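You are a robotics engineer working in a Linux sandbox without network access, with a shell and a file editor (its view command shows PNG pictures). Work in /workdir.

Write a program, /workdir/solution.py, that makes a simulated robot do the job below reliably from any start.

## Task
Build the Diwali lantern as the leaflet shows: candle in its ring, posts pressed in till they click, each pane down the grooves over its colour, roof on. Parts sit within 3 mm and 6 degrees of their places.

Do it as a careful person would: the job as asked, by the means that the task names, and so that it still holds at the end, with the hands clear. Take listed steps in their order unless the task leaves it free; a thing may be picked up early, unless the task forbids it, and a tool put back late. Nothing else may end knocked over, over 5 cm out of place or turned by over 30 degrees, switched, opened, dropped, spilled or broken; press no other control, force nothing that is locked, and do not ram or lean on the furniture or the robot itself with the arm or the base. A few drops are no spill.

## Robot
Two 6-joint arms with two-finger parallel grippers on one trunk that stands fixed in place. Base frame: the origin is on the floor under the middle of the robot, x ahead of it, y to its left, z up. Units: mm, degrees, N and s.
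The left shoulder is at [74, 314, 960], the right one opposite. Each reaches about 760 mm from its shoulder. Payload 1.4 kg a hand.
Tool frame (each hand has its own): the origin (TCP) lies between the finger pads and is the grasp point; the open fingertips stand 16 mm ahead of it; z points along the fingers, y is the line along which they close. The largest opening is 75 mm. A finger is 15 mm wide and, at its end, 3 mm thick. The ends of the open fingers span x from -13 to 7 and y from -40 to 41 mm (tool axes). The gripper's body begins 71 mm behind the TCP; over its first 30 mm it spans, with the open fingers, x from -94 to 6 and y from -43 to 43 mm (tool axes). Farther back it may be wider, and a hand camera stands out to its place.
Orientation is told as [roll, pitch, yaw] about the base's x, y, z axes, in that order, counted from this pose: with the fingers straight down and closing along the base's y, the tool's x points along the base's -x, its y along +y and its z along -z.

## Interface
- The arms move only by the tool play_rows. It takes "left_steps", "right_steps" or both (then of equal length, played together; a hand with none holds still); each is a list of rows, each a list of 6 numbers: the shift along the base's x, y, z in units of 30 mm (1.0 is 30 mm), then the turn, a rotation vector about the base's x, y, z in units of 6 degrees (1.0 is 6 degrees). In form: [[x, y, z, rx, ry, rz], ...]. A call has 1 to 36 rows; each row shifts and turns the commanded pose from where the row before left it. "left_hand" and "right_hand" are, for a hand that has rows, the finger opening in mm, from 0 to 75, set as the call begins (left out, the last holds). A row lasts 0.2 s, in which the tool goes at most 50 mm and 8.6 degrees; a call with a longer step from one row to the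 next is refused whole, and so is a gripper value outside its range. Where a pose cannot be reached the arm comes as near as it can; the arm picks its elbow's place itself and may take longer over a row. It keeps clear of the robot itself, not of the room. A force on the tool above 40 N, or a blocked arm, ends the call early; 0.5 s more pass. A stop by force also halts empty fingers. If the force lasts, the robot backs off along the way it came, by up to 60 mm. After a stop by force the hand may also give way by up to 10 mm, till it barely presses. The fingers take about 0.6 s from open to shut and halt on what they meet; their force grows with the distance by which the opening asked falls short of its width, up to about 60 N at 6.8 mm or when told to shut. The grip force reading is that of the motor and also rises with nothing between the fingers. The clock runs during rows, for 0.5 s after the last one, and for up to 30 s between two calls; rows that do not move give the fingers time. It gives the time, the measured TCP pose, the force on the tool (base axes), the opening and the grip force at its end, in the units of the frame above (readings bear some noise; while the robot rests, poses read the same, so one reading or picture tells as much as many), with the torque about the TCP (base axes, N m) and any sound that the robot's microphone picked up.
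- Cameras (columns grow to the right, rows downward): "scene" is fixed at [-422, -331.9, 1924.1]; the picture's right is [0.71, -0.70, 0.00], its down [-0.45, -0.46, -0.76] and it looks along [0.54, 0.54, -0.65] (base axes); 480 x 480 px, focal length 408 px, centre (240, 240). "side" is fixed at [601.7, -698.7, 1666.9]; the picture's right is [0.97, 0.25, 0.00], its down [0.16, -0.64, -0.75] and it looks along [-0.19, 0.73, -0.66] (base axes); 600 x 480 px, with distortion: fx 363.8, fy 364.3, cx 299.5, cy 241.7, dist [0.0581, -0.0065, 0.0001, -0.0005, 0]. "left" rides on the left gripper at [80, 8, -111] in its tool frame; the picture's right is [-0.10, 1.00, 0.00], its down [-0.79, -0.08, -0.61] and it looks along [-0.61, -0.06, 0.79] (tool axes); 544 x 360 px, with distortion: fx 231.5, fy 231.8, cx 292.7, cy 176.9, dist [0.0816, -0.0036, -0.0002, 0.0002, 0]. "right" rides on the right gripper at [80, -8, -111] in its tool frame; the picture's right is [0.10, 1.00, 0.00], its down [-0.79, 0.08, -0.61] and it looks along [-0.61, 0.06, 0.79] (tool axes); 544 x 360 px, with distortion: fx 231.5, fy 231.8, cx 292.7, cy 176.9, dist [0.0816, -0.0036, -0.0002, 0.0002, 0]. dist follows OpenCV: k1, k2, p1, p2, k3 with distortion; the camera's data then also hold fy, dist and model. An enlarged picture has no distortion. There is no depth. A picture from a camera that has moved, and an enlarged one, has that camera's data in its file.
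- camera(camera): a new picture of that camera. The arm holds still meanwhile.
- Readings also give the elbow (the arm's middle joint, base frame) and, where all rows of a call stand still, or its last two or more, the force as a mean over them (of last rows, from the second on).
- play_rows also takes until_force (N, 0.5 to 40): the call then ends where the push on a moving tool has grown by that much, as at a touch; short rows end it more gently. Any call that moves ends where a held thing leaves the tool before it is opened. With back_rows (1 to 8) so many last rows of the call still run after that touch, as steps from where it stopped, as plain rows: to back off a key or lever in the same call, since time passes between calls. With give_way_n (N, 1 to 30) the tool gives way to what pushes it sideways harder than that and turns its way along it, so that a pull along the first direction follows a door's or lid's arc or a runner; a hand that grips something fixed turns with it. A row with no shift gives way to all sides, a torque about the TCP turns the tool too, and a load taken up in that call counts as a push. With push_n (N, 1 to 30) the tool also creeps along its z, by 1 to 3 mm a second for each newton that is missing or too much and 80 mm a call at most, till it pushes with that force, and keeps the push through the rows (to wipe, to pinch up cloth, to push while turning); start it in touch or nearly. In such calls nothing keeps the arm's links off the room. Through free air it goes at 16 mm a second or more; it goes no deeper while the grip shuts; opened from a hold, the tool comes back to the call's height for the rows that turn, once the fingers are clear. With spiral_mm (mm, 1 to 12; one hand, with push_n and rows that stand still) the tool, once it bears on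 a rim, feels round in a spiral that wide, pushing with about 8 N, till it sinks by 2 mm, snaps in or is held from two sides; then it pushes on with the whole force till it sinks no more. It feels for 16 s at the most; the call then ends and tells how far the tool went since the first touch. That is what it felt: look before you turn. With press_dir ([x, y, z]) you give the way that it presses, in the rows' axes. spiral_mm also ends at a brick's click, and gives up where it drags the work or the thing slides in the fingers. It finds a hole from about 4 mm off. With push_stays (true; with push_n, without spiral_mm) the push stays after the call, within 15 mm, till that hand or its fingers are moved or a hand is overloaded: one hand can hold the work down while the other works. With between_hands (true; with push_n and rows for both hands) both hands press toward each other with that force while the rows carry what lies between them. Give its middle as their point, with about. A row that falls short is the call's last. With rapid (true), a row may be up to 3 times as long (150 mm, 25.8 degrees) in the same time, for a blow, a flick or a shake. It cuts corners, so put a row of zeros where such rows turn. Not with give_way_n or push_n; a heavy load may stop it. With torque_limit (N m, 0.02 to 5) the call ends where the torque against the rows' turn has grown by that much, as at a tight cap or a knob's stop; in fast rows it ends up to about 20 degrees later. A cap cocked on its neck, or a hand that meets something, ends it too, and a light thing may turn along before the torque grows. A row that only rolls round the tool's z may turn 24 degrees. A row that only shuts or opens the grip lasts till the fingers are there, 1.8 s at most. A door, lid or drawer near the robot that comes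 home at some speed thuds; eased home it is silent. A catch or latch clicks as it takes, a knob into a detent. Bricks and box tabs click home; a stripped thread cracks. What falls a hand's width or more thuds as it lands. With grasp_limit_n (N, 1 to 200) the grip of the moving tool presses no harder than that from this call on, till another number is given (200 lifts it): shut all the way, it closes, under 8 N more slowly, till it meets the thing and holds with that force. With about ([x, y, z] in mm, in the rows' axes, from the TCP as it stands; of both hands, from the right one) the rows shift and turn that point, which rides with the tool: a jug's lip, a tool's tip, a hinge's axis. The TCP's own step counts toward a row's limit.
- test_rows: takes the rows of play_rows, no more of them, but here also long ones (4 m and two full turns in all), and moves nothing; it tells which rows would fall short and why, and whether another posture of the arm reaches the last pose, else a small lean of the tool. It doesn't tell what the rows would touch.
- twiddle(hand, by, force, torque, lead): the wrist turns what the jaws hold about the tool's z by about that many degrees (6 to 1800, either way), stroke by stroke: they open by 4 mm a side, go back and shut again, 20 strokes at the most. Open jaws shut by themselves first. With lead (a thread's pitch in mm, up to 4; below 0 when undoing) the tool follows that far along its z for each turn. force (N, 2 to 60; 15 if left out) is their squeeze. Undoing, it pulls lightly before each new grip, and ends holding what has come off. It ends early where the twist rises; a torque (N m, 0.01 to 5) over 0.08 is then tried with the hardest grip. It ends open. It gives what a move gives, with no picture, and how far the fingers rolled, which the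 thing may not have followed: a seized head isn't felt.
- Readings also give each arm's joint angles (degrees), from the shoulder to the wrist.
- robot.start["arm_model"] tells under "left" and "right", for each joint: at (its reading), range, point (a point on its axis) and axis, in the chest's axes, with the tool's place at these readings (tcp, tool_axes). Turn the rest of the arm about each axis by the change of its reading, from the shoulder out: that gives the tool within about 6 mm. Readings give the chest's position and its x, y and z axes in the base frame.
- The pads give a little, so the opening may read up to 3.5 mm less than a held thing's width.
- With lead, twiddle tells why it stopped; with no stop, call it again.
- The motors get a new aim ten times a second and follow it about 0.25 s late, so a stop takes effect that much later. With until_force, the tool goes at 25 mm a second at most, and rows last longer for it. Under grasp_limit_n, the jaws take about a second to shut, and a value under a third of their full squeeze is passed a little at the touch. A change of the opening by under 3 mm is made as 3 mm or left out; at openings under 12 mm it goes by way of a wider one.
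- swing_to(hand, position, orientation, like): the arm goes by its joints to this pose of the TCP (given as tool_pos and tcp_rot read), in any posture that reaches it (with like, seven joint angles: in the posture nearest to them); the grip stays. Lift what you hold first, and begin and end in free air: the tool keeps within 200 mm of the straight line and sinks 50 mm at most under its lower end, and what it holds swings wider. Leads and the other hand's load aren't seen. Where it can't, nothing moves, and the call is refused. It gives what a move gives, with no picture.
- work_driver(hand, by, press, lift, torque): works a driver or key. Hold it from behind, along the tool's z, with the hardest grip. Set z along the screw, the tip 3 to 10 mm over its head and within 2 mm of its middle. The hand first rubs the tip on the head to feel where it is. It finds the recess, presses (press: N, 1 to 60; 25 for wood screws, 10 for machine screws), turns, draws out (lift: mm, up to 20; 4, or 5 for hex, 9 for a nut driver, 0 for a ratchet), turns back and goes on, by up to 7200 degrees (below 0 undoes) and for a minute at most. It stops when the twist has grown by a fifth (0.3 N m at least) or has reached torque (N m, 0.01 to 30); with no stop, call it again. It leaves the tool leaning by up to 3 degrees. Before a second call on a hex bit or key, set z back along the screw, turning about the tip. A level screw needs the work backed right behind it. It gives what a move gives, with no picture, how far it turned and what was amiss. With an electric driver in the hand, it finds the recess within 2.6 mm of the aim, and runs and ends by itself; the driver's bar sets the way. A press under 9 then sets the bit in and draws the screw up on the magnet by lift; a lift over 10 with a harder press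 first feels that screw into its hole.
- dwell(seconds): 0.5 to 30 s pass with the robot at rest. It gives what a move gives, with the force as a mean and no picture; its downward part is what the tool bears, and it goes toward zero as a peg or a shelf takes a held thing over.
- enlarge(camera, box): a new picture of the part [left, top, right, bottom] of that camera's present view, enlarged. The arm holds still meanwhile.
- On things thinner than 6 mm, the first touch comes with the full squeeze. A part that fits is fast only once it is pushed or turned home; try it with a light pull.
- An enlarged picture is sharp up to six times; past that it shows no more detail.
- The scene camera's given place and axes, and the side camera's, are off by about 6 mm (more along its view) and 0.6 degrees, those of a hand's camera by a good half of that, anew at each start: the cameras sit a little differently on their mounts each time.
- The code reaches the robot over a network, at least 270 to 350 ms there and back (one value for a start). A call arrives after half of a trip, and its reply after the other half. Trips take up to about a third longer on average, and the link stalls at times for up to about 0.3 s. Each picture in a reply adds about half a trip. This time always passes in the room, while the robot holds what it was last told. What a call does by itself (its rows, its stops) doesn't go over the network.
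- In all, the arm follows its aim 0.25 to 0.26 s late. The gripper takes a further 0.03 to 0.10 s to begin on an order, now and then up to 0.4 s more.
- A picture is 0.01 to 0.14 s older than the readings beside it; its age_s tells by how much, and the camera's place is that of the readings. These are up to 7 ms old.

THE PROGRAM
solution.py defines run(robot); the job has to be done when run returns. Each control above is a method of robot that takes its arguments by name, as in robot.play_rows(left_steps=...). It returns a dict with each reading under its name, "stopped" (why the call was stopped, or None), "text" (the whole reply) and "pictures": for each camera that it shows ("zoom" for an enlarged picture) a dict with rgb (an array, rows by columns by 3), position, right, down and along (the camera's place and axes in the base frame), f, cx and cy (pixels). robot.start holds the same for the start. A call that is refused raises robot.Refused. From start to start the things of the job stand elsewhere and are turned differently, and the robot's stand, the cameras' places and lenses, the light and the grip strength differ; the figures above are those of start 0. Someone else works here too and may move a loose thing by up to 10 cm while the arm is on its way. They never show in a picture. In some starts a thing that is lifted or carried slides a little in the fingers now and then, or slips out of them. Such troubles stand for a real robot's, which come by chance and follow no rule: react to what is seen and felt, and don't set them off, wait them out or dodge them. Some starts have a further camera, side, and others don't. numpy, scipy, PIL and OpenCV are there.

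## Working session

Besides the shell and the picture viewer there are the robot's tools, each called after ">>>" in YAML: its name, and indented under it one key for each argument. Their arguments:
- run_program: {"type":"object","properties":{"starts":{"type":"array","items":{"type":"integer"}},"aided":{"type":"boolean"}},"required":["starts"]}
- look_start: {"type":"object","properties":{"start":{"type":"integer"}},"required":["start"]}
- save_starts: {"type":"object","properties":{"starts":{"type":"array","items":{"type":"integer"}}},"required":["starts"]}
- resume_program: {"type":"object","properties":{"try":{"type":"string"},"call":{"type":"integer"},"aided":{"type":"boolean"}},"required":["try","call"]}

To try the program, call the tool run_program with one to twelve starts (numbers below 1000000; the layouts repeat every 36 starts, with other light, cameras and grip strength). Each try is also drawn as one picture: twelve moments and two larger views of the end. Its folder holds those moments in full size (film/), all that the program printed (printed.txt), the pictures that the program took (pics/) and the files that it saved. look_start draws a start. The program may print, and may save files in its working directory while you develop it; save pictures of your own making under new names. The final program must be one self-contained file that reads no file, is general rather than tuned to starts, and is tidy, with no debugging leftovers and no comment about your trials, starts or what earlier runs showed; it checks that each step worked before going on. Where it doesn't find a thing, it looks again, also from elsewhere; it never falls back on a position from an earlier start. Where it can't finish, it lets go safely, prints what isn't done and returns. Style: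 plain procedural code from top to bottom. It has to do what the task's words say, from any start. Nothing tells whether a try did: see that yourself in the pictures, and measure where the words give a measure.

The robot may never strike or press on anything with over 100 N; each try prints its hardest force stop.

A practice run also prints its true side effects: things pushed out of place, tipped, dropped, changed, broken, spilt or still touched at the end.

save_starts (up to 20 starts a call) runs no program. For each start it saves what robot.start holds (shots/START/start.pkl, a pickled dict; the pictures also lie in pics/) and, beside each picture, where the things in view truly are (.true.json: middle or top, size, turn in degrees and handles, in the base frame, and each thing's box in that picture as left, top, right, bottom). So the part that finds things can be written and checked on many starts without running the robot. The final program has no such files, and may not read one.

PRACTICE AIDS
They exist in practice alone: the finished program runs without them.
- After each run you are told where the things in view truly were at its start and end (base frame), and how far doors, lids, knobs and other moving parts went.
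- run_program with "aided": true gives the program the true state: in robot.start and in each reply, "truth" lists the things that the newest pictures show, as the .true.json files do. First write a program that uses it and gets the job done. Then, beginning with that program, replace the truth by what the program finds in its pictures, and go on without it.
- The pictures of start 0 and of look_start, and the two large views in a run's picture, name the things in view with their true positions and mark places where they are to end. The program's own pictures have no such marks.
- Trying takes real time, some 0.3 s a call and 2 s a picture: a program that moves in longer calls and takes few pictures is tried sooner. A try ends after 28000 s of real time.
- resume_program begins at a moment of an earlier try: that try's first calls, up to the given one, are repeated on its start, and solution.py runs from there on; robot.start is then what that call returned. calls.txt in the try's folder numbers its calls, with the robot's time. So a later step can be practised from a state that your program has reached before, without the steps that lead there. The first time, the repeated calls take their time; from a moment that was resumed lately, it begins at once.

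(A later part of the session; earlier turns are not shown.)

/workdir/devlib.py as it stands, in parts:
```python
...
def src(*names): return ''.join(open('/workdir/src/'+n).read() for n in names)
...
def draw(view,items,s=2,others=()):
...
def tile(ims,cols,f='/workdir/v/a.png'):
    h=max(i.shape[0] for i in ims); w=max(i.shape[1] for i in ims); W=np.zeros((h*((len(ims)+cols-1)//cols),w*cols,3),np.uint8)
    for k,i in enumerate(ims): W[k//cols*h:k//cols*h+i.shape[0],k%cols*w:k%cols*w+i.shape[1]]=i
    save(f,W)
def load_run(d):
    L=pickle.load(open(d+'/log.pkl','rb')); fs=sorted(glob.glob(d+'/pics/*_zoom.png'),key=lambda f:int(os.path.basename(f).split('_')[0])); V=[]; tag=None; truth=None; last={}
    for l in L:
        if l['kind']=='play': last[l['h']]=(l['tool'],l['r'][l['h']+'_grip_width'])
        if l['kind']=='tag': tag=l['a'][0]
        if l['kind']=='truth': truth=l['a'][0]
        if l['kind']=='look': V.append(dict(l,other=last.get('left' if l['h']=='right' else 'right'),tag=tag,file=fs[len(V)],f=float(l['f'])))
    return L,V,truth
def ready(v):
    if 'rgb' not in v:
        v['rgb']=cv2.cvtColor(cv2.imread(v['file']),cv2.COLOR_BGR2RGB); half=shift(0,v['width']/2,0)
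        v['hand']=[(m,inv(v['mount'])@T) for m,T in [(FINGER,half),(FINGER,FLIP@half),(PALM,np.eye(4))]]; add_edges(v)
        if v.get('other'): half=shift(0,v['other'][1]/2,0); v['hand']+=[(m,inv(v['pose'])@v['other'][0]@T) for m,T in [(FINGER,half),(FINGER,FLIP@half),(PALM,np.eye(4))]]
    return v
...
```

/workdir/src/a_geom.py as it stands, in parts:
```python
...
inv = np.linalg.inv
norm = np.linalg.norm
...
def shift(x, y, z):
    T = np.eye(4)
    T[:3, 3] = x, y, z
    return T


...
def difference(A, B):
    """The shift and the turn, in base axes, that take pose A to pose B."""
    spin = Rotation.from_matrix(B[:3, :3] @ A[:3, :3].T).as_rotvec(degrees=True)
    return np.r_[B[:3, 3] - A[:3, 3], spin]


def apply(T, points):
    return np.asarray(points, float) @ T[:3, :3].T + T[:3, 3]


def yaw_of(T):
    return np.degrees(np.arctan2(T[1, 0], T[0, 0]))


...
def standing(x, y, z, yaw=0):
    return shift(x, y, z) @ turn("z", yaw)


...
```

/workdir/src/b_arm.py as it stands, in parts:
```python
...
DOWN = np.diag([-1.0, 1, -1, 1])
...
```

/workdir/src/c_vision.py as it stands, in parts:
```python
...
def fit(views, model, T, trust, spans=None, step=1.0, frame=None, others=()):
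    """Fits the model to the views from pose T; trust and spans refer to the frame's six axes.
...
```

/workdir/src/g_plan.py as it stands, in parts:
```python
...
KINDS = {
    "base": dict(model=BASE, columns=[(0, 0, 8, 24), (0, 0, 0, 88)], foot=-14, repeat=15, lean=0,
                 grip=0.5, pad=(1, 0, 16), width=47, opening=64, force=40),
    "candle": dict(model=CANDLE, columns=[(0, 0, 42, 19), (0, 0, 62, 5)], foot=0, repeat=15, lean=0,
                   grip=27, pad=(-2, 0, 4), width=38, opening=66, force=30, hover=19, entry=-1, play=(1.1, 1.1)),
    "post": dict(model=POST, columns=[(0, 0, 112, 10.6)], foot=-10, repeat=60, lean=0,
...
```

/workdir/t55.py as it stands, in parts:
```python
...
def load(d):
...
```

```bash
cd /workdir; python - <<'E'
import pickle
for s in (40,43,44):
    L=pickle.load(open('runs/031_start%d/log.pkl'%s,'rb')); n=0; o=[]
    for l in L:
        n+= l['kind'] in ('play','look')
        if l['kind']=='retry': o.append((n,l['a'][0][:50]))
    print(s,o)
E
python show.py 031_start40 all,play 45 85 | cut -c1-230
```

```text
40 [(65, 'a move was cut short: stopped in row 4 (right hand')]
43 [(136, 'the post is not seen in the fingers'), (144, 'a move was cut short: the hand met something'), (152, 'a move was cut short: the hand met something'), (160, 'a move was cut short: the hand met something'), (168, 'a move was cut short: the hand met something'), (244, 'a move was cut short: out of reach'), (464, 'the roof is not where it was')]
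44 [(306, 'a move was cut short: the hand met something'), (314, 'a move was cut short: the hand met something'), (422, 'the pane would not line up')]
45 register 20 0.39 3.67
46 play right t73 [ 239.7 -420.1 1025.9] F [ 0.2  0.7 -0.3] w 74.9 None []
47 register 21 0.24 7.22
48 play right t76 [ 420.2 -279.3 1023. ] F [-3.2 -0.4 -1.8] w 74.9 None []
49 register 22 0.71 3.97
50 play right t79 [ 300.5 -208.2 1024. ] F [0.5 1.5 1.3] w 74.9 None []
51 register 23 0.75 4.92
52 play right t81 [ 239.  -138.7 1022.2] F [ 0.3 -1.3 -1.4] w 74.9 None []
53 register 24 0.71 4.75
54 play right t83 [ 359.  -212.2 1023. ] F [-1.9 -0.7 -0.4] w 74.9 None []
55 register 25 0.00 0.00
56 play right t86 [ 288.  -428.6 1002. ] F [ 2.5 -0.8  1.4] w 74.9 None []
56 found roof P(450.0 -310.0 753.1 y40.0 l0.0) [0.58]
56 found candle P(416.0 377.0 753.1 y0.0 l0.0) [0.71]
56 pattern P(488.5 210.0 767.1 y-2.6 l0.0) [0.5 0.4 0.4 0.4 0.4 0.4]
56 found post P(488.5 210.0 767.1 y-2.6 l0.0) [0.5, 0.46, 0.46, 0.44, 0.44, 0.38, 0.19, 0.17, 0.16, 0.13, 0.12]
56 pattern P(470.0 -156.7 753.1 y-3.6 l0.0) [0.5 0.5 0.7 0.6 0.7 0.7]
56 found pane P(470.0 -156.7 753.1 y-3.6 l0.0) [0.68, 0.52, 0.41, 0.39, 0.38, 0.59, 0.55, 0.37, 0.36, 0.34, 0.72, 0.67, 0.49, 0.45, 0.45]
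56 survey [('base', array([[  1. ,   0.1,   0. , 497.4],
       [ -0.1,   1. ,   0. , -10.4],
       [  0. ,   0. ,   1. , 767.1],
       [  0. ,   0. ,   0. ,   1. ]]), None), ('candle', array([[  1. ,   0. ,  ['green', 'pink', 'yellow', 'green', 'pink', 'yellow']
56 plan base (22.0, 'right', 15, np.float64(36.555146085683596)) P(497.4 -10.4 767.1 y-3.0 l0.0) P(394.3 -3.7 767.1 y-23.4 l0.0)
57 play right t99 [494.1 -11.2 814.7] F [-5.5 -4.8  0.4] w 64.1 None []
58 standing base 26 P(497.4 -10.4 767.1 y-3.0 l0.0) P(495.8 -9.6 764.9 y-3.0 l0.2) 0.86
59 play right t103 [494.4 -11.4 783.6] F [0.1 0.6 1.3] w 64.1 None []
59 land right 23.50 False [ 1.3 -0.1  2.5 -0.1 -0.2 -0.1] [-0.  -0.1 -0.5  0.4 -0.2  0.1] [0. 0. 0. 0. 0. 0.] [1 0 0 0 1 1] [ 35.7  62.  -35.5  45.2   1.6   2.1] [ 0.   1.5  2.5 -4.   0.   0. ]
60 play right t105 [493.4 -10.4 782.9] F [-2.1 -2.4  1.4] w 46.4 None []
61 play right t107 [487.  -14.1 786.9] F [ 0.9  0.8 -9.2] w 46.4 None []
62 play right t109 [486.8 -13.9 787.6] F [ -3.   -3.8 -13.9] w 46.4 None []
63 play right t110 [487.3 -13.7 788.5] F [ -0.8  -0.4 -15. ] w 46.4 None []
64 play right t112 [491.6 -10.3 790.8] F [ -0.7  -0.5 -13.9] w 45.7 None []
65 play right t114 [484.4  16.4 853.3] F [ 0.5 -0.1 -0.2] w 0.0 stopped in row 4 (right hand): the held thing left the tool; the commanded pose is now the measured one []
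65 retry a move was cut short: stopped in row 4 (right hand): the held thing left the tool; the commanded pose is now the measured one
66 play left t116 [290.  430.  999.6] F [0.  0.5 1.2] w 74.9 None []
67 play left t117 [ 288.9  429.5 1000.9] F [2.1 1.  1.1] w 74.9 None []
68 play right t119 [484.   17.6 853.8] F [ 1.9  1.2 -0.2] w 0.0 None []
69 play right t120 [483.7  18.1 853.8] F [ 0.9  0.8 -0.4] w 0.0 None []
70 play right t123 [483.8  18.1 853.9] F [ 1.7  1.3 -0.2] w 64.1 None []
71 play right t124 [483.1  18.  874.2] F [-0.3  0.8 -2.5] w 64.1 None []
72 play right t126 [484.3  19.4 932.4] F [-3.5 -3.2 -1.7] w 64.1 None []
73 play left t130 [ 358.4  140.8 1020. ] F [-0.4  0.7  0.7] w 74.9 None []
75 play right t135 [ 290.9 -430.  1000.1] F [ 0.7 -1.8  1.1] w 64.1 None []
76 play left t138 [ 299.4   -0.4 1020.3] F [-1.1  3.4 -2.4] w 74.9 None []
78 play left t140 [ 298.9   69.  1023.1] F [ 0.9 -1.9  1.2] w 74.9 None []
80 play left t144 [421.5  38.6 942.7] F [-0.7  0.9  0.4] w 74.9 None []
81 standing base 30 P(485.0 -10.0 764.9 y-10.0 l0.0) P(487.8 -10.4 766.2 y-14.6 l0.2) 0.89
81 plan base (22.0, 'right', 15, np.float64(48.73139428736561)) P(487.8 -10.4 766.2 y-14.6 l0.0) P(394.3 -3.7 766.2 y-23.4 l0.0)
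82 play left t149 [ 289.2  430.4 1000.4] F [2.9 1.7 1. ] w 74.9 None []
83 play right t154 [484.6 -12.5 816.6] F [-2.2 -1.1  0.3] w 64.1 None []
84 standing base 31 P(487.8 -10.4 766.2 y-14.6 l0.0) P(487.0 -12.1 764.9 y-14.8 l0.2) 0.88
85 play right t157 [484.3 -14.1 783.2] F [1.8 0.2 2.5] w 64.1 None []
85 land right 23.50 False [-0.1 -0.2  2.1 -0.2 -0.2 -0.2] [ 0.1 -0.3  0.   0.2 -0.4  0.2] [0. 0. 0. 0. 0. 0.] [1 0 0 0 1 1] [ 36.   59.3 -30.3  42.6   1.6   2. ] [ 0.   1.7  2.2 -3.9  0.   0. ]
```

```bash
cd /workdir; python show.py 031_start43 all,play 128 190 | cut -c1-250
```

```text
128 play left t257 [473.1 -89.9 937.7] F [-3.   3.2  0.1] w 74.9 None []
129 frame 49 P(433.6 -29.5 767.5 y33.1 l0.0) P(432.6 -29.2 766.1 y32.9 l0.2) 0.87
129 seated post 49 P(471.8 -88.2 768.1 y93.2 l0.3) P(432.6 -29.2 766.1 y32.9 l0.2) 0.66 1 [-0.   0.1  0.6 -0.3 -0.1  0.1]
129 plan post 14.91 left 30 300
130 play left t261 [441.8 103.2 906.6] F [ 0.4 -0.5  1.1] w 46.0 None []
131 standing post 50 P(441.6 102.3 766.9 y32.5 l0.0) P(442.5 104.0 766.9 y30.4 l0.2) 0.74
132 play left t265 [441.  106.2 847.1] F [-0.1  0.2  0.6] w 46.0 None []
132 land left 50 True [ 2.6 -0.3  0.2  0.  -0.8  0.1] [-0.  -0.   0.2 -1.   0.4  0.1] [-0.3 -0.8  1.4 -2.   0.  -0.2] [1 0 0 0 1 1] [-27.4  23.1  19.7  14.   -2.1   0.9] [  0.    4.5   6.1 -10.6   0.    0. ]
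133 play left t267 [441.  106.4 847.1] F [-0.7 -0.4  3.2] w 19.1 None []
134 play left t269 [440.7 105.3 877.9] F [-0.4  0.8 -2.3] w 19.1 None []
135 play left t270 [440.9 104.4 988. ] F [-0.7  1.2 -2.7] w 19.1 None []
136 held post 51 P(442.2 103.7 907.8 y30.4 l0.5) P(439.7 104.0 909.0 y30.6 l1.1) 0.42
136 held post 51 P(442.2 103.7 907.8 y30.4 l0.5) P(440.1 103.5 901.0 y30.4 l0.8) 0.44
136 held post 51 P(442.2 103.7 907.8 y30.4 l0.5) P(439.5 103.9 902.6 y30.5 l1.0) 0.44
136 retry the post is not seen in the fingers
137 play left t273 [441.6 103.1 988.2] F [ 0.9  0.5 -1.7] w 19.1 None []
138 play left t275 [442.2 101.5 994.2] F [ 2.9 -1.5  0.8] w 19.1 None []
139 play right t277 [ 270.4 -219.1 1003.9] F [-0.2 -0.2 -1.1] w 74.9 None []
140 play right t278 [ 269.9 -219.8 1006.9] F [-0.1  0.2  0.4] w 74.9 None []
141 play right t281 [ 455.3 -256.  1003.7] F [-3.1  0.7 -1. ] w 74.9 None []
142 play left t283 [500.9 -26.3 928. ] F [-0.9 -0.2  0.7] w 19.1 None []
143 held post 52 P(502.8 -27.7 847.8 y32.7 l0.3) P(500.4 -27.7 846.3 y32.4 l1.1) 0.45
143 held post 52 P(502.8 -27.7 847.8 y32.7 l0.3) P(500.8 -27.8 847.5 y32.5 l1.5) 0.42
143 held post 52 P(502.8 -27.7 847.8 y32.7 l0.3) P(500.9 -27.9 842.4 y32.7 l1.2) 0.43
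144 play left t287 [504.2 -33.5 887. ] F [-1.  -2.1  5.6] w 19.1 None []
144 land left 8 True [ 0.4 -7.6 16.8 -1.5 -0.7 -0.7] [-0.3 -0.8 -1.9  1.2 -0.8 -0.1] [-0.3 -0.9  1.3 -1.5 -0.2 -0.2] [1 1 0 0 1 1] [-38.   48.7 -28.1  36.3   5.7 -10.5] [ 0.   0.   1.3 -1.6  0.   0. ]
144 retry a move was cut short: the hand met something
145 play left t289 [505.2 -34.2 888.2] F [-0.3 -0.1  1.7] w 19.1 None []
146 play left t291 [492.6 -22.9 996.4] F [-3.6  3.1 -2.8] w 19.1 None []
147 play right t293 [ 455.3 -256.8 1005.6] F [-2.3  0.7 -1. ] w 74.9 None []
148 play right t295 [ 454.9 -257.3 1005. ] F [-0.4  0.2 -0.1] w 74.9 None []
149 play right t296 [ 456.4 -256.3 1003.5] F [ 2.7 -0.1  0.4] w 74.9 None []
150 play left t298 [505.1 -28.8 931.9] F [ 0.2 -0.8  0.7] w 19.1 None []
151 held post 53 P(504.7 -29.3 850.2 y33.3 l0.5) P(504.9 -29.2 847.0 y33.8 l0.9) 0.46
151 held post 53 P(504.7 -29.3 850.2 y33.3 l0.5) P(504.1 -28.7 849.5 y33.7 l0.3) 0.47
151 held post 53 P(504.7 -29.3 850.2 y33.3 l0.5) P(504.4 -28.9 845.6 y33.8 l0.5) 0.51
152 play left t301 [507.  -33.7 887.5] F [ 0.7 -1.8  5.5] w 19.1 None []
152 land left 8 True [ 2.5 -7.4 12.7 -1.4 -0.9 -0.5] [-0.3 -0.3 -1.9  0.5 -0.6 -0.1] [-0.3 -0.9  1.3 -1.5 -0.2 -0.2] [1 1 0 0 1 1] [-37.9  49.  -29.8  37.9   5.3 -10.1] [ 0.   0.   1.4 -1.6  0.   0. ]
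152 retry a move was cut short: the hand met something
153 play left t303 [508.  -34.8 888.3] F [ 0.2 -0.2  2.7] w 19.1 None []
154 play left t306 [487.  -17.7 996.9] F [-3.3  1.3 -3.5] w 19.1 None []
155 play right t308 [ 455.5 -257.5 1003.7] F [-1.   0.3 -0.5] w 74.9 None []
156 play right t310 [ 454.7 -257.7 1006.2] F [2.3 0.6 1. ] w 74.9 None []
157 play right t311 [ 455.7 -257.3 1003.1] F [ 2.7 -0.2  1.4] w 74.9 None []
158 play left t313 [506.1 -27.3 931.9] F [ 2.  -3.   0.3] w 19.1 None []
159 held post 54 P(504.6 -26.6 845.6 y33.2 l0.3) P(500.9 -24.4 844.8 y33.7 l3.3) 0.53
159 held post 54 P(504.6 -26.6 845.6 y33.2 l0.3) P(499.9 -23.9 844.6 y33.5 l4.4) 0.54
159 held post 54 P(504.6 -26.6 845.6 y33.2 l0.3) P(499.7 -23.8 843.2 y33.6 l4.9) 0.53
160 play left t316 [504.9 -32.8 887.5] F [-1.5 -1.   4.3] w 19.1 None []
160 land left 8 True [ 1.2 -6.9 11.3 -1.2 -0.7 -0.6] [-0.3 -0.4 -1.4  0.5 -0.6 -0.1] [-0.3 -0.9  1.3 -1.5 -0.2 -0.2] [1 1 0 0 1 1] [-38.1  44.5 -20.7  29.1   5.7  -9.8] [ 0.   0.   1.2 -1.6  0.   0. ]
160 retry a move was cut short: the hand met something
161 play left t318 [504.8 -33.2 888.1] F [-2.9  1.8  0.2] w 19.1 None []
162 play left t321 [ 499.6  -28.2 1003.4] F [-5.   4.5 -4.3] w 19.1 None []
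163 play right t322 [ 455.5 -257.8 1003.1] F [0.4 0.9 0. ] w 74.9 None []
164 play right t324 [ 456.  -258.4 1004.5] F [4.5 0.8 2. ] w 74.9 None []
165 play right t325 [ 456.  -256.2 1003.3] F [ 4.2 -0.4  1.3] w 74.9 None []
166 play left t327 [504.2 -25.9 920.8] F [-2.1  1.1 -1.3] w 19.1 None []
167 held post 55 P(502.2 -24.6 833.2 y33.0 l1.5) P(499.1 -23.1 831.9 y33.6 l4.0) 0.53
167 held post 55 P(502.2 -24.6 833.2 y33.0 l1.5) P(499.0 -23.1 831.9 y33.6 l4.1) 0.54
167 held post 55 P(502.2 -24.6 833.2 y33.0 l1.5) P(499.2 -23.2 829.9 y33.4 l3.0) 0.51
168 play left t330 [505.6 -31.2 887.5] F [-0.4 -0.6  4.3] w 19.1 None []
168 land left 8 True [ 2.5 -5.7  9.9 -1.  -0.8 -0.5] [-0.2 -0.2 -1.4  0.4 -0.4  0.1] [-0.3 -0.9  1.3 -1.5 -0.2 -0.2] [1 1 0 0 1 1] [-38.2  42.  -15.6  23.9   5.9  -9.1] [ 0.   0.   1.1 -1.6  0.   0. ]
168 retry a move was cut short: the hand met something
169 play left t332 [505.7 -31.3 888. ] F [-0.8  1.3  0.8] w 19.1 None []
170 play left t335 [ 508.3  -30.2 1001.4] F [-5.   4.9 -4.2] w 19.1 None []
171 play right t337 [ 454.7 -255.4 1003.2] F [-0.6 -0.1 -0.6] w 74.9 None []
172 play right t338 [ 454.6 -255.3 1005.5] F [ 2.1 -0.8  0.9] w 74.9 None []
173 play right t340 [ 455.6 -256.2 1004.7] F [1.9 0.8 0.7] w 74.9 None []
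174 play left t342 [503.1 -25.7 929.4] F [ 4.  -3.8  1.1] w 19.1 None []
175 held post 56 P(502.2 -25.7 840.4 y32.9 l0.8) P(499.6 -24.2 839.6 y32.7 l2.4) 0.53
175 held post 56 P(502.2 -25.7 840.4 y32.9 l0.8) P(499.3 -24.3 822.2 y32.6 l1.6) 0.60
175 held post 56 P(502.2 -25.7 840.4 y32.9 l0.8) P(499.3 -24.1 834.8 y32.5 l2.3) 0.54
176 play left t345 [503.9 -27.  895.3] F [-0.7  0.6  0.5] w 19.1 None []
176 land left 8 True [-0.4 -0.8 -0.5 -0.1  0.7 -0.2] [ 0.1  0.5 -0.9  1.  -0.6 -0.1] [-0.3 -0.9  1.3 -1.5 -0.2 -0.2] [1 1 0 0 1 1] [-38.3  40.8 -17.3  26.1   6.2  -9.3] [ 0.   0.   1.3 -1.6  0.   0. ]
178 held post 57 P(501.7 -26.6 788.0 y32.9 l0.7) P(501.1 -26.2 786.0 y33.3 l1.7) 0.79
178 frame 57 P(433.6 -29.5 767.5 y33.1 l0.0) P(433.1 -27.3 768.0 y33.0 l0.5) 0.77
178 frame 58 P(433.6 -29.5 767.5 y33.1 l0.0) P(430.7 -30.2 765.9 y32.8 l0.2) 0.82
178 measure post 57 P(501.1 -26.2 786.0 y33.3 l1.7) P(433.1 -27.3 768.0 y33.0 l0.5) [-3.  -1.2 17.6  1.8  1.1  0.3] [0.4 0.7 0.5 0.5 0.2 0.6]
178 measure post 58 P(500.6 -26.3 786.6 y33.5 l2.2) P(433.1 -27.3 768.0 y33.0 l0.5) [-3.5 -1.1 18.3  2.2  1.4  0.5] [1.6 1.5 1.9 0.6 0.7 0.8]
178 fused post [-3.1 -0.8 17.8  2.2  1.3  0.4] [0.2 0.2 0.2 0.2 0.2 0.5]
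179 play left t349 [501.  -22.3 895.5] F [-1.4  0.5 -0.3] w 19.1 None []
179 land left 8 True [-0.8  0.1 -3.   0.1  0.2 -0.1] [-0.   0.2  0.3 -0.2 -0.   0. ] [-0.4 -1.1  1.8 -2.   0.1 -0.2] [1 1 0 0 1 1] [-38.   38.  -12.2  21.8   5.7  -8.7] [ 0.   0.   1.2 -1.6  0.   0. ]
181 held post 59 P(502.1 -23.4 786.1 y32.9 l0.7) P(502.2 -23.4 786.1 y32.9 l0.7) 0.79
181 frame 59 P(433.6 -27.6 767.5 y32.9 l0.0) P(432.8 -27.1 768.0 y33.0 l0.5) 0.77
181 frame 60 P(433.6 -27.6 767.5 y32.9 l0.0) P(431.0 -30.1 765.8 y32.8 l0.2) 0.83
181 measure post 59 P(502.2 -23.4 786.1 y32.9 l0.7) P(432.8 -27.1 768.0 y33.0 l0.5) [-0.4  0.2 17.8 -0.1 -0.  -0. ] [0.3 0.6 0.5 0.4 0.2 0.6]
181 measure post 60 P(501.8 -23.2 786.8 y33.0 l0.4) P(432.8 -27.1 768.0 y33.0 l0.5) [-0.6  0.6 18.4  0.2  0.2  0. ] [1.6 1.6 1.9 0.7 0.7 0.8]
181 fused post [-0.5  0.7 18.2  0.1  0.1  0. ] [0.1 0.2 0.2 0.2 0.2 0.5]
182 play left t352 [501.3 -22.3 881.5] F [-0.2 -0.7  0.2] w 19.1 None []
182 entry post 2.24 [-0.4  0.3  4.2 -0.1 -0.1  0. ]
183 play left t357 [502.2 -24.2 876.4] F [-1.7  0.2  8.3] w 19.1 None []
183 press 6 -0.86 
184 play left t361 [503.9 -25.7 873.5] F [-3.1  1.3 13.7] w 19.1 None []
184 press 12 -3.84 
185 play left t365 [498.2 -23.1 870.3] F [-2.4  1.3 18.3] w 19.1 None ['heard: snap']
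185 press 18 -7.01 heard: snap
186 play left t366 [501.2 -23.4 877.6] F [-0.7 -0.5  0.5] w 19.1 None []
187 play left t368 [501.3 -23.4 877.7] F [-1.3 -0.3 -0.8] w 46.0 None []
188 play left t370 [504.8 -24.2 902.8] F [-2.1  1.4 -1.4] w 46.0 None []
189 play left t372 [508.6 -25.1 928.6] F [-0.5  0.  -0.2] w 74.9 None []
190 frame 61 P(433.3 -27.4 767.3 y32.9 l0.0) P(430.8 -29.9 765.6 y32.6 l0.2) 0.81
190 seated post 61 P(503.1 -23.9 768.0 y33.0 l0.5) P(430.8 -29.9 765.6 y32.6 l0.2) 0.73 1 [-0.1  0.   0.6  0.3 -0.3  0. ]
190 plan post 8.46 left 20 300
```

```bash
cd /workdir; cat > t76.py <<'E'
exec(open('devlib.py').read()); exec(src('a_geom.py','b_arm.py','c_vision.py','d_models.py','e_find.py','g_plan.py','z_dbg.py'))
L,V,_=load_run(sys.argv[1]); ids=list(map(int,sys.argv[2:])); ims=[]
for i in ids:
    H=[l['a'] for l in L if l['kind']=='held' and l['a'][1]==i]
    v=ready(V[i]); best=max(H,key=lambda a:a[4]) if H else None
    ims.append(cv2.resize(draw(v,[(KINDS[best[0]]['model'],best[3])] if H else [],1),(640,424)))
tile(ims,2)
E
python t76.py runs/031_start43 51 52 53 56 57 59
```

```text
(no output)
```

View /workdir/v/a.png

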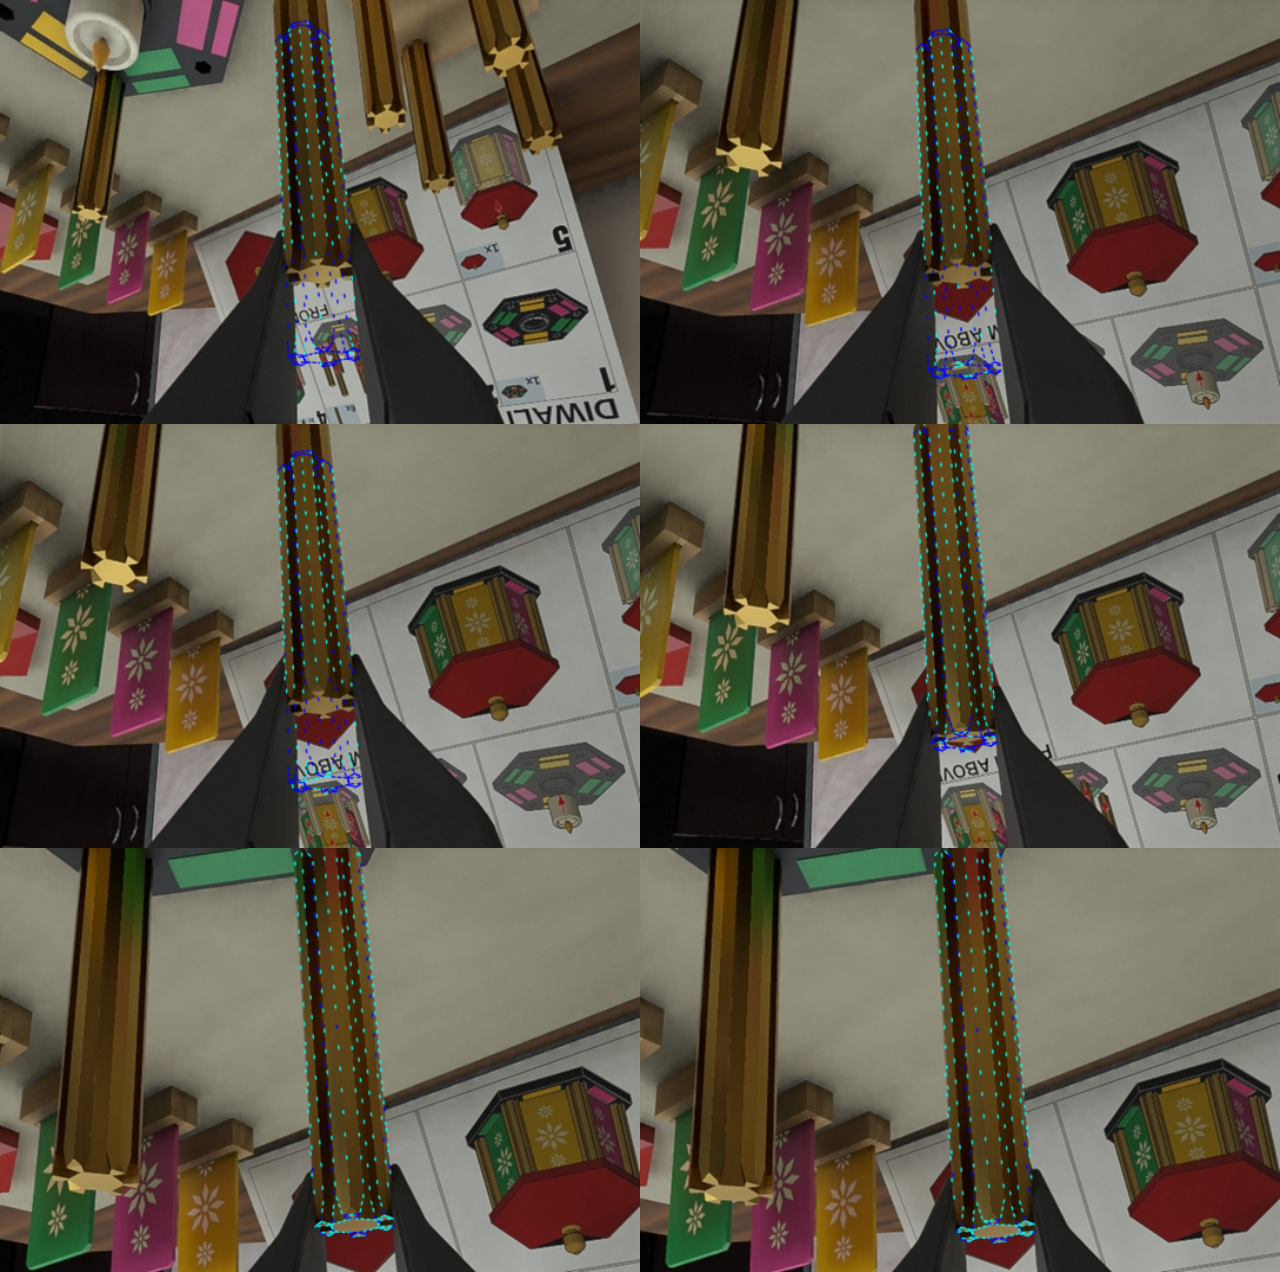

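```bash
cd /workdir; python show.py 031_start43 all,play 236 250 | cut -c1-250; echo; python show.py 031_start43 all 458 475 | cut -c1-250;  echo; python show.py 031_start44 all,play 296 325 | cut -c1-250
```

```text
236 play left t456 [461.1  35.8 846.1] F [-1.6 -0.3 13.7] w 19.1 None ['heard: snap']
236 press 12 -3.60 heard: snap
237 play left t457 [462.7  35.7 849.4] F [-0.9 -0.8  4.2] w 19.1 None []
238 play left t459 [462.3  35.8 847.6] F [ 0.9 -0.7  0.9] w 46.0 None []
239 play left t461 [463.7  35.9 900.6] F [ 0.6 -1.3 -0.8] w 46.0 None []
240 play left t462 [465.2  35.6 927. ] F [-1.8  1.8 -1.1] w 74.9 None []
241 frame 79 P(432.7 -27.5 766.8 y32.7 l0.0) P(431.7 -28.2 766.0 y32.7 l0.2) 0.76
241 seated post 79 P(464.7 34.6 766.9 y32.7 l0.0) P(431.7 -28.2 766.0 y32.7 l0.2) 0.73 1 [-0.1 -0.1  0.1  0.  -0.  -0. ]
241 plan post 8.43 left 20 300
242 play left t466 [580.5 169.1 909.4] F [-4.3  1.3 -1.9] w 46.0 None []
243 standing post 80 P(578.8 168.4 766.9 y32.5 l0.0) P(590.3 163.2 769.7 y30.0 l0.6) 0.80
244 play left t469 [584.9 167.  915.4] F [-1.1  0.1 -0.3] w 46.0 None ["left hand out of reach, approached as far as the arm can: row 6 (row 6: the arm can't take that pose from this posture; short by 6.0 mm and 0.0 degrees)"]
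244 retry a move was cut short: out of reach
245 play left t471 [586.2 164.4 915.8] F [-1.2 -0.3  1.1] w 46.0 None []
246 play left t472 [567.6 167.4 928.2] F [ 6.9 -0.4  0.7] w 46.0 None []
247 play right t474 [ 362.2 -176.4 1006.8] F [-1.2  0.1 -1.9] w 74.9 None []
248 play right t476 [ 362.  -177.2 1010.6] F [1.9 0.7 0.9] w 74.9 None []
248 plan post 8.93 left 25 300
249 play left t478 [586.4 160.4 912.1] F [-0.7 -0.1  1.2] w 46.0 None []
250 standing post 81 P(590.3 163.2 769.7 y30.0 l0.6) P(584.9 165.5 767.4 y30.1 l0.4) 0.81

462 frame 161 P(431.3 -25.8 767.8 y32.8 l0.0) P(431.3 -26.0 768.3 y32.9 l0.3) 0.67
462 seated pane 161 P(427.8 35.6 768.0 y93.0 l0.3) P(431.3 -26.0 768.3 y32.9 l0.3) 0.77 1 [ 0.8  0.5  0.2 -0.2 -0.2  0.2]
462 plan roof 14.91 right 20 300
464 standing roof 162 P(505.0 -390.0 752.9 y40.0 l0.0) P(499.9 -395.8 751.0 y38.0 l0.6) 0.37
464 retry the roof is not where it was
470 register 163 0.45 8.50
472 register 164 0.23 7.24
474 register 165 0.00 0.00

296 held pane 112 P(381.5 31.3 891.9 y-26.3 l0.5) P(381.6 31.2 891.9 y-26.4 l0.6) 0.88
296 frame 112 P(436.8 3.7 768.9 y33.8 l0.0) P(436.8 3.2 768.4 y33.7 l0.4) 0.65
296 frame 113 P(436.8 3.7 768.9 y33.8 l0.0) P(431.9 4.9 761.5 y33.7 l0.4) 0.69
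296 measure pane 112 P(381.6 31.2 891.9 y-26.4 l0.6) P(436.8 3.2 768.4 y33.7 l0.4) [ -0.7   0.  123.7  -0.1  -0.2  -0.1] [0.5 0.1 0.4 0.2 0.3 0.4]
296 measure pane 113 P(381.9 31.2 891.8 y-26.3 l0.7) P(436.8 3.2 768.4 y33.7 l0.4) [ -0.4   0.1 123.7  -0.1  -0.3  -0.1] [0.7 2.5 1.4 0.8 0.3 0.3]
296 fused pane [ -0.5   0.  123.6  -0.1  -0.2  -0.1] [0.2 0.1 0.2 0.2 0.2 0.3]
297 play left t537 [375.7  34.7 953.2] F [ 0.6 -0.5  0.5] w 56.3 None []
297 entry pane 0.33 [-0.5  1.  99.3 -0.  -0.1  0.1]
298 play left t539 [375.4  34.1 901.7] F [ 0.5 -0.8  1.8] w 56.3 None []
299 play left t540 [375.   33.7 901.8] F [-0.5 -0.5  0.6] w 56.3 None []
300 play left t542 [375.7  34.5 901.8] F [ 0.2  1.2 -0.1] w 75.1 None []
301 play left t544 [376.3  34.7 926.8] F [ 0.9 -0.7 -1.2] w 75.1 None []
302 play left t545 [377.6  34.9 931. ] F [-0.3 -0.5 -0.3] w 75.1 None []
303 frame 114 P(436.5 3.2 768.5 y33.7 l0.0) P(435.9 2.2 769.1 y33.7 l0.3) 0.76
303 seated pane 114 P(381.9 29.5 768.7 y-26.2 l0.4) P(435.9 2.2 769.1 y33.7 l0.3) 0.96 1 [ 0.  -0.7  0.2  0.   0.4  0.1]
303 plan pane 14.39 right 30 0
304 play right t550 [ 430.6 -140.8  892.9] F [ 0.1 -0.3  1.5] w 75.1 None []
305 standing pane 115 P(438.3 -150.4 752.5 y-0.7 l0.0) P(436.4 -153.1 751.2 y-0.5 l0.5) 0.93
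306 play right t554 [ 428.9 -141.4  843.1] F [-0.5 -0.5  0. ] w 75.1 None []
306 land right 42 True [-1.9 10.9  4.   0.3 -1.2  1.4] [ 1.6 -0.7  0.4 -0.9 -0.3  0.1] [0. 0. 0. 0. 0. 0.] [1 0 0 0 1 1] [ 25.3  20.3  25.2  14.3 -12.7  20.7] [ 0.   4.4  4.8 -9.2  0.   0. ]
306 retry a move was cut short: the hand met something
307 play left t555 [378.3  34.9 932.7] F [-0.1  0.  -1.2] w 75.1 None []
308 play left t557 [381.1  35.  935.3] F [-1.7  0.7  0.7] w 75.1 None []
309 play right t559 [ 426.2 -132.5  842.9] F [0.8 0.5 0.3] w 75.1 None []
310 play right t561 [ 423.4 -124.2  930.5] F [-0.3 -1.1 -1.7] w 75.1 None []
310 plan pane 14.39 right 30 0
311 play left t565 [ 291.  433. 1000.] F [-0.2 -0.4 -1.3] w 75.1 None []
312 play right t567 [ 429.5 -144.5  893.1] F [0.6 0.7 1.6] w 75.1 None []
313 standing pane 116 P(436.4 -153.1 751.2 y-0.5 l0.5) P(436.2 -153.5 750.9 y-0.7 l0.4) 0.93
314 play right t570 [ 428.4 -142.   842.1] F [0.5 0.6 0.8] w 75.1 None []
314 land right 42 True [-2.4 11.   3.3  0.5 -1.   1.3] [ 1.6 -0.7  0.5 -0.9 -0.1  0.2] [0. 0. 0. 0. 0. 0.] [1 0 0 0 1 1] [ 25.2  20.3  25.3  14.3 -12.7  20.8] [ 0.   4.4  4.8 -9.2  0.   0. ]
314 retry a move was cut short: the hand met something
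315 play left t572 [ 292.3  435.1 1002.5] F [ 0.5  0.4 -1.4] w 75.1 None []
316 play left t574 [ 295.4  437.5 1003.6] F [1.7 0.6 0.7] w 75.1 None []
317 play right t576 [ 425.6 -134.7  840.4] F [0.9 0.1 0.6] w 75.1 None []
318 play right t578 [ 423.6 -126.7  931.5] F [ 0.2 -1.1 -0.8] w 75.1 None []
318 plan pane 14.39 right 30 0
319 play right t580 [ 427.4 -144.9  892.7] F [0.3 0.4 1.1] w 75.1 None []
320 standing pane 117 P(436.2 -153.5 750.9 y-0.7 l0.4) P(435.9 -152.9 750.8 y-0.7 l0.4) 0.93
321 play right t584 [ 427.1 -143.   843.2] F [ 1.3 -0.2 -0.3] w 75.1 None []
321 land right 42 True [-3.4  9.3  4.5  0.1 -1.1  1.3] [ 1.6 -1.1  0.7 -0.7 -0.5  0.1] [0. 0. 0. 0. 0. 0.] [1 0 0 0 1 1] [ 25.3  20.3  25.3  14.3 -12.8  20.9] [ 0.   4.4  4.8 -9.2  0.   0. ]
322 play right t586 [ 426.9 -146.4  840.7] F [-0.3 -1.7  0.2] w 56.5 None []
323 play right t588 [ 423.7 -148.   876.7] F [ 1.8  0.5 -0.7] w 56.5 None []
324 play right t589 [ 424.1 -146.5  996. ] F [ 0.   0.  -2.2] w 56.5 None []
325 held pane 118 P(433.9 -145.8 906.1 y0.5 l0.4) P(432.8 -149.2 907.6 y0.7 l2.1) 0.93
```

```bash
cd /workdir; python show.py 031_start44 plan,fused,land,retry,entry,seated 385 450 | cut -c1-220
```

```text
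388 seated pane 148 P(383.7 -29.4 766.5 y34.4 l0.2) P(433.2 4.6 766.7 y33.6 l0.1) 0.89 1 [-0.2 -0.1  1.1 -0.  -0.2  0.6]
388 plan pane 14.51 right 40 0
391 land right 42 True [-4.2 -0.8  0.3 -0.5 -0.3 -0. ] [ 0.3 -0.8  1.4 -0.7 -0.6 -0.1] [-1.   0.1  0.2  0.8 -0.4  0.1] [1 0 0 0 1 1] [ 21.4  32.5  11.4   5.6 -14.1  15.4] [ 0.   4.2  4.1 -8.2  0.   0. ]
399 land right 8 True [ 0.7 -1.4 -2.1 -0.2  1.6  0. ] [-0.4  1.6 -2.5  2.3  0.9 -0.1] [-1.2  0.5 -0.3  1.3 -0.1  0.1] [1 1 0 0 1 1] [ 37.5  39.6 -35.2  58.5  32.4 -51. ] [ 0.   0.   2.6 -2.1  0.   0. ]
401 fused pane [ -4.1   1.4 116.8   1.6   0.4   0.2] [0.2 0.1 0.2 0.2 0.4 0.4]
402 land right 8 True [ 1.2 -1.6 -4.1 -0.2  1.3 -0.1] [-0.4  1.2 -1.3  1.2  0.7 -0.1] [-0.9  0.   0.2  0.8 -0.6  0.2] [1 1 0 0 1 1] [ 37.7  39.4 -35.1  58.1  32.5 -50.4] [ 0.   0.   2.6 -2.1  0.   0. ]
404 fused pane [ -1.9   1.4 116.7   1.3   0.   -0.1] [0.2 0.1 0.2 0.2 0.4 0.4]
405 land right 8 True [-1.6  0.3 -4.2 -0.2  0.8  0.1] [0.  0.4 0.2 0.1 0.3 0.1] [-0.7 -0.5  0.7  0.3 -0.9  0.2] [1 1 0 0 1 1] [ 37.7  39.6 -35.5  58.3  32.4 -50.4] [ 0.   0.   2.6 -2.1  0.   0. ]
407 fused pane [  0.8   3.4 117.2   0.8   0.1   0.3] [0.2 0.1 0.1 0.2 0.4 0.4]
408 land right 8 True [-0.1 -1.7 -3.2 -0.5  0.4 -0.1] [-0.1  0.2  0.1  0.2 -0.1 -0.1] [-0.7 -0.8  1.2 -0.2 -1.1  0.1] [1 1 0 0 1 1] [ 37.6  39.4 -35.1  58.   32.3 -50.3] [ 0.   0.   2.6 -2.1  0.   0. ]
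410 fused pane [ -2.7   0.1 118.    0.4   0.5  -0.4] [0.2 0.1 0.2 0.2 0.4 0.4]
411 land right 8 True [-2.1  0.5 -0.9 -0.   0.   0. ] [ 0.2 -0.5  1.1 -0.7 -0.1  0.2] [-0.6 -1.   1.5 -0.7 -1.1  0.2] [1 1 0 0 1 1] [ 37.6  39.3 -34.9  57.9  32.5 -50.5] [ 0.   0.   2.5 -2.1  0.   0. ]
413 fused pane [  0.6   2.1 119.7  -0.1  -0.1   0. ] [0.2 0.1 0.1 0.2 0.4 0.4]
414 land right 8 True [ 1.3  1.5  0.9  0.2  0.1 -0. ] [-0.   0.5 -1.   0.4  0.2  0.1] [-0.7 -0.7  1.  -0.4 -1.   0.1] [1 1 0 0 1 1] [ 37.6  39.5 -35.3  58.2  32.4 -50.5] [ 0.   0.   2.6 -2.1  0.   0. ]
416 fused pane [  1.6  -1.4 122.1   0.   -0.4   0.1] [0.2 0.1 0.1 0.2 0.4 0.4]
417 land right 8 True [ 0.5 -1.2 -5.5 -0.3  0.3 -0.1] [-0.1  0.1  1.  -0.7 -0.1 -0. ] [-0.7 -1.   1.5 -0.6 -1.1  0. ] [1 1 0 0 1 1] [ 37.8  39.6 -35.6  58.4  32.2 -50.4] [ 0.   0.   2.6 -2.1  0.   0. ]
419 fused pane [ -0.5   0.9 115.1   0.3   0.5   0. ] [0.2 0.1 0.1 0.2 0.4 0.4]
420 land right 8 True [ 1.   0.3 -5.3 -0.1  0.1  0.1] [-0.   0.4  0.5 -0.6  0.  -0.2] [-0.6 -1.2  1.7 -0.8 -1.1  0. ] [1 1 0 0 1 1] [ 37.5  39.3 -35.   58.   32.4 -50.4] [ 0.   0.   2.6 -2.1  0.   0. ]
422 fused pane [ -1.2  -1.8 115.6   0.1   0.1  -0.1] [0.2 0.1 0.1 0.2 0.4 0.4]
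422 retry the pane would not line up
430 land right 8 True [-1.5  2.  -1.5  0.  -0.3  0. ] [ 0.3 -0.4  1.  -1.  -0.3  0.3] [-0.6 -1.5  2.1 -1.1 -1.1  0.1] [1 1 0 0 1 1] [ 37.8  39.9 -36.1  58.7  32.2 -50.4] [ 0.   0.   2.6 -2.2  0.   0. ]
432 fused pane [  0.1   1.1 121.   -0.1  -0.2   0.3] [0.2 0.1 0.2 0.3 0.3 0.3]
433 entry pane 15.00 [ -1.1  -0.8 114.    1.2  -0.6   0.3]
435 land right 8 True [ 0.7 -1.3  3.2  0.3 -0.2 -0.1] [-0.2 -0.4  0.1 -0.   0.1 -0.1] [-0.8 -1.3  1.7 -0.6 -0.9 -0. ] [1 1 0 0 1 1] [ 38.   40.1 -36.2  58.4  32.  -49.9] [ 0.   0.   2.6 -2.2  0.   0. ]
437 fused pane [ -0.9  -1.4 124.4   0.1  -0.4   0.2] [0.2 0.2 0.3 0.3 0.3 0.4]
438 land right 8 True [ 1.7 -1.1 -2.9 -0.1  0.3 -0. ] [-0.3  0.6 -0.4  0.3  0.2 -0.2] [-0.7 -1.   1.2 -0.2 -1.   0. ] [1 1 0 0 1 1] [ 38.2  39.5 -35.   57.5  31.5 -49.5] [ 0.   0.   2.6 -2.1  0.   0. ]
440 fused pane [  0.9  -1.1 116.    0.3   0.7  -0.6] [0.3 0.1 0.3 0.3 0.3 0.4]
441 land right 8 True [-1.8  0.3  0.2  0.1 -0.4  0. ] [ 0.2 -0.8  1.3 -0.9 -0.2  0.1] [-0.6 -1.4  1.7 -0.8 -1.1  0.2] [1 1 0 0 1 1] [ 37.6  38.9 -34.4  57.5  32.4 -50.4] [ 0.   0.   2.5 -2.1  0.   0. ]
443 fused pane [  0.2   1.2 121.7  -0.5  -0.1   0.1] [0.2 0.2 0.2 0.3 0.3 0.3]
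444 entry pane 3.52 [ -1.2  -1.  102.5   0.2  -0.4  -0.1]
450 seated pane 177 P(430.1 69.2 767.4 y93.6 l0.1) P(433.6 7.3 767.6 y33.5 l0.5) 0.77 1 [ 1.1  0.1  0.2 -0.  -0.1  0.1]
450 plan pane 14.40 right 45 0
```

```bash
cd /workdir; cat > t77.py <<'E'
import pickle,glob,numpy as np,sys
exec(open('/workdir/src/a_geom.py').read())
for d in sorted(sum([glob.glob('runs/%s*'%r) for r in sys.argv[1:]],[])):
    try: L=pickle.load(open(d+'/log.pkl','rb'))
    except Exception as e: print(d,'no log'); continue
    n=0; out=[]; best={}
    for l in L:
        n+= l['kind'] in ('play','look')
        if l['kind']=='held':
            k,i,P,T,s=l['a']
            if i not in best or s>best[i][4]: best[i]=(n,k,P,T,s)
        if l['kind']=='play' and l['r']['stopped'] and 'left the tool' in l['r']['stopped']: out.append((n,'OUT',l['h'],l['tool'][:3,3].round().tolist()))
    for i,(n,k,P,T,s) in best.items():
        x=difference(P,T)
        if abs(x[2])>5.5 or norm(x[3:])>6: out.append((n,k,'dz %.0f rot %.0f s %.2f'%(x[2],norm(x[3:]),s)))
    print(d,sorted(out,key=lambda o:o[0]))
E
python t77.py 024 025 026 027 028 031
```

```text
runs/024_start2 no log
runs/025_start2 []
runs/026_start1 []
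runs/026_start10 []
runs/026_start12 [(237, 'OUT', 'left', [522.0, 222.0, 978.0])]
runs/026_start2 []
runs/026_start5 []
runs/026_start9 []
runs/027_start1 no log
runs/028_start14 []
runs/028_start16 [(264, 'pane', 'dz -6 rot 1 s 0.87')]
runs/028_start17 [(332, 'pane', 'dz -7 rot 0 s 0.87')]
runs/028_start18 [(312, 'pane', 'dz -6 rot 1 s 0.86'), (343, 'pane', 'dz -8 rot 3 s 0.90'), (349, 'pane', 'dz -7 rot 1 s 0.90'), (389, 'pane', 'dz -8 rot 0 s 0.98')]
runs/028_start20 []
runs/028_start21 []
runs/028_start22 []
runs/028_start23 []
runs/028_start24 [(147, 'OUT', 'left', [427.0, 124.0, 1000.0])]
runs/028_start28 [(65, 'OUT', 'left', [416.0, 32.0, 825.0])]
runs/028_start30 []
runs/028_start32 [(207, 'post', 'dz -23 rot 0 s 0.75'), (313, 'pane', 'dz -7 rot 0 s 0.88')]
runs/031_start39 [(319, 'pane', 'dz -16 rot 1 s 0.94')]
runs/031_start40 [(65, 'OUT', 'right', [484.0, 16.0, 853.0])]
runs/031_start42 []
runs/031_start43 [(175, 'post', 'dz -18 rot 1 s 0.60')]
runs/031_start44 []
runs/031_start46 []
runs/031_start47 [(320, 'pane', 'dz -6 rot 0 s 0.82')]
runs/031_start49 []
```

```bash
cd /workdir; cat > t78.py <<'E'
exec(open('devlib.py').read()); exec(src('a_geom.py','b_arm.py','c_vision.py','d_models.py','e_find.py','g_plan.py','z_dbg.py'))
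import time
np.set_printoptions(precision=1,suppress=True,linewidth=220)
for run,ids in (('031_start43',(51,52,53,54,55,56)),('028_start32',None),('031_start39',None)):
    L,V,_=load_run('runs/'+run); H=[l['a'] for l in L if l['kind']=='held']
    if ids is None: ids=sorted({a[1] for a in H if abs(a[2][2,3]-a[3][2,3])>12 and a[4]>.6})
    for i in ids:
        k,_,P,_,_=[a for a in H if a[1]==i][0]; v=ready(V[i]); model=KINDS[k]['model']; tl=v['pose']@inv(v['mount'])
        pads=standing(*apply(tl,KINDS[k]['pad']),yaw_of(tl@DOWN)); o=[]
        for slide,spans,step in ((0,[2,1,4,0,2,0],1.0),(0,[8,1,8,0,12,0],1.6),(-14,[8,1,8,0,12,0],1.6),(-28,[8,1,8,0,12,0],1.6),(0,[5,2,12,6,8,10],2.4)):
            t0=time.time(); T=fit([v],model,P@shift(0,0,slide),[3,1.5,3,2,3,2],spans,step,pads)[0]; T,s,_=fit([v],model,T,[3,3,3,2,2,3],None,.8)
            o.append('%.0f:%.2f(%.1fs)'%((inv(P)@T)[2,3],s,time.time()-t0))
        print(run,i,k,o)
E
python t78.py
```

```text
031_start43 51 post ['1:0.42(0.0s)', '1:0.41(0.1s)', '-17:0.52(0.1s)', '-30:0.72(0.1s)', '-5:0.44(0.1s)']
031_start43 52 post ['-2:0.45(0.0s)', '-7:0.45(0.1s)', '-18:0.46(0.1s)', '-29:0.75(0.1s)', '-5:0.43(0.1s)']
031_start43 53 post ['-3:0.46(0.0s)', '-5:0.51(0.1s)', '-28:0.79(0.1s)', '-28:0.79(0.1s)', '-5:0.51(0.1s)']
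031_start43 54 post ['-1:0.53(0.0s)', '-1:0.52(0.1s)', '-23:0.77(0.1s)', '-23:0.77(0.1s)', '-2:0.53(0.2s)']
031_start43 55 post ['-1:0.53(0.0s)', '0:0.51(0.1s)', '-22:0.77(0.1s)', '-22:0.77(0.1s)', '-3:0.51(0.2s)']
031_start43 56 post ['-1:0.53(0.0s)', '-6:0.54(0.1s)', '-20:0.73(0.1s)', '-20:0.73(0.1s)', '-6:0.54(0.2s)']
028_start32 73 post ['-3:0.47(0.0s)', '-8:0.47(0.1s)', '-23:0.76(0.1s)', '-23:0.76(0.1s)', '-3:0.47(0.2s)']
031_start39 116 pane ['-1:0.23(0.0s)', '-10:0.32(0.0s)', '-16:0.94(0.1s)', '-16:0.94(0.1s)', '-16:0.94(0.3s)']
```

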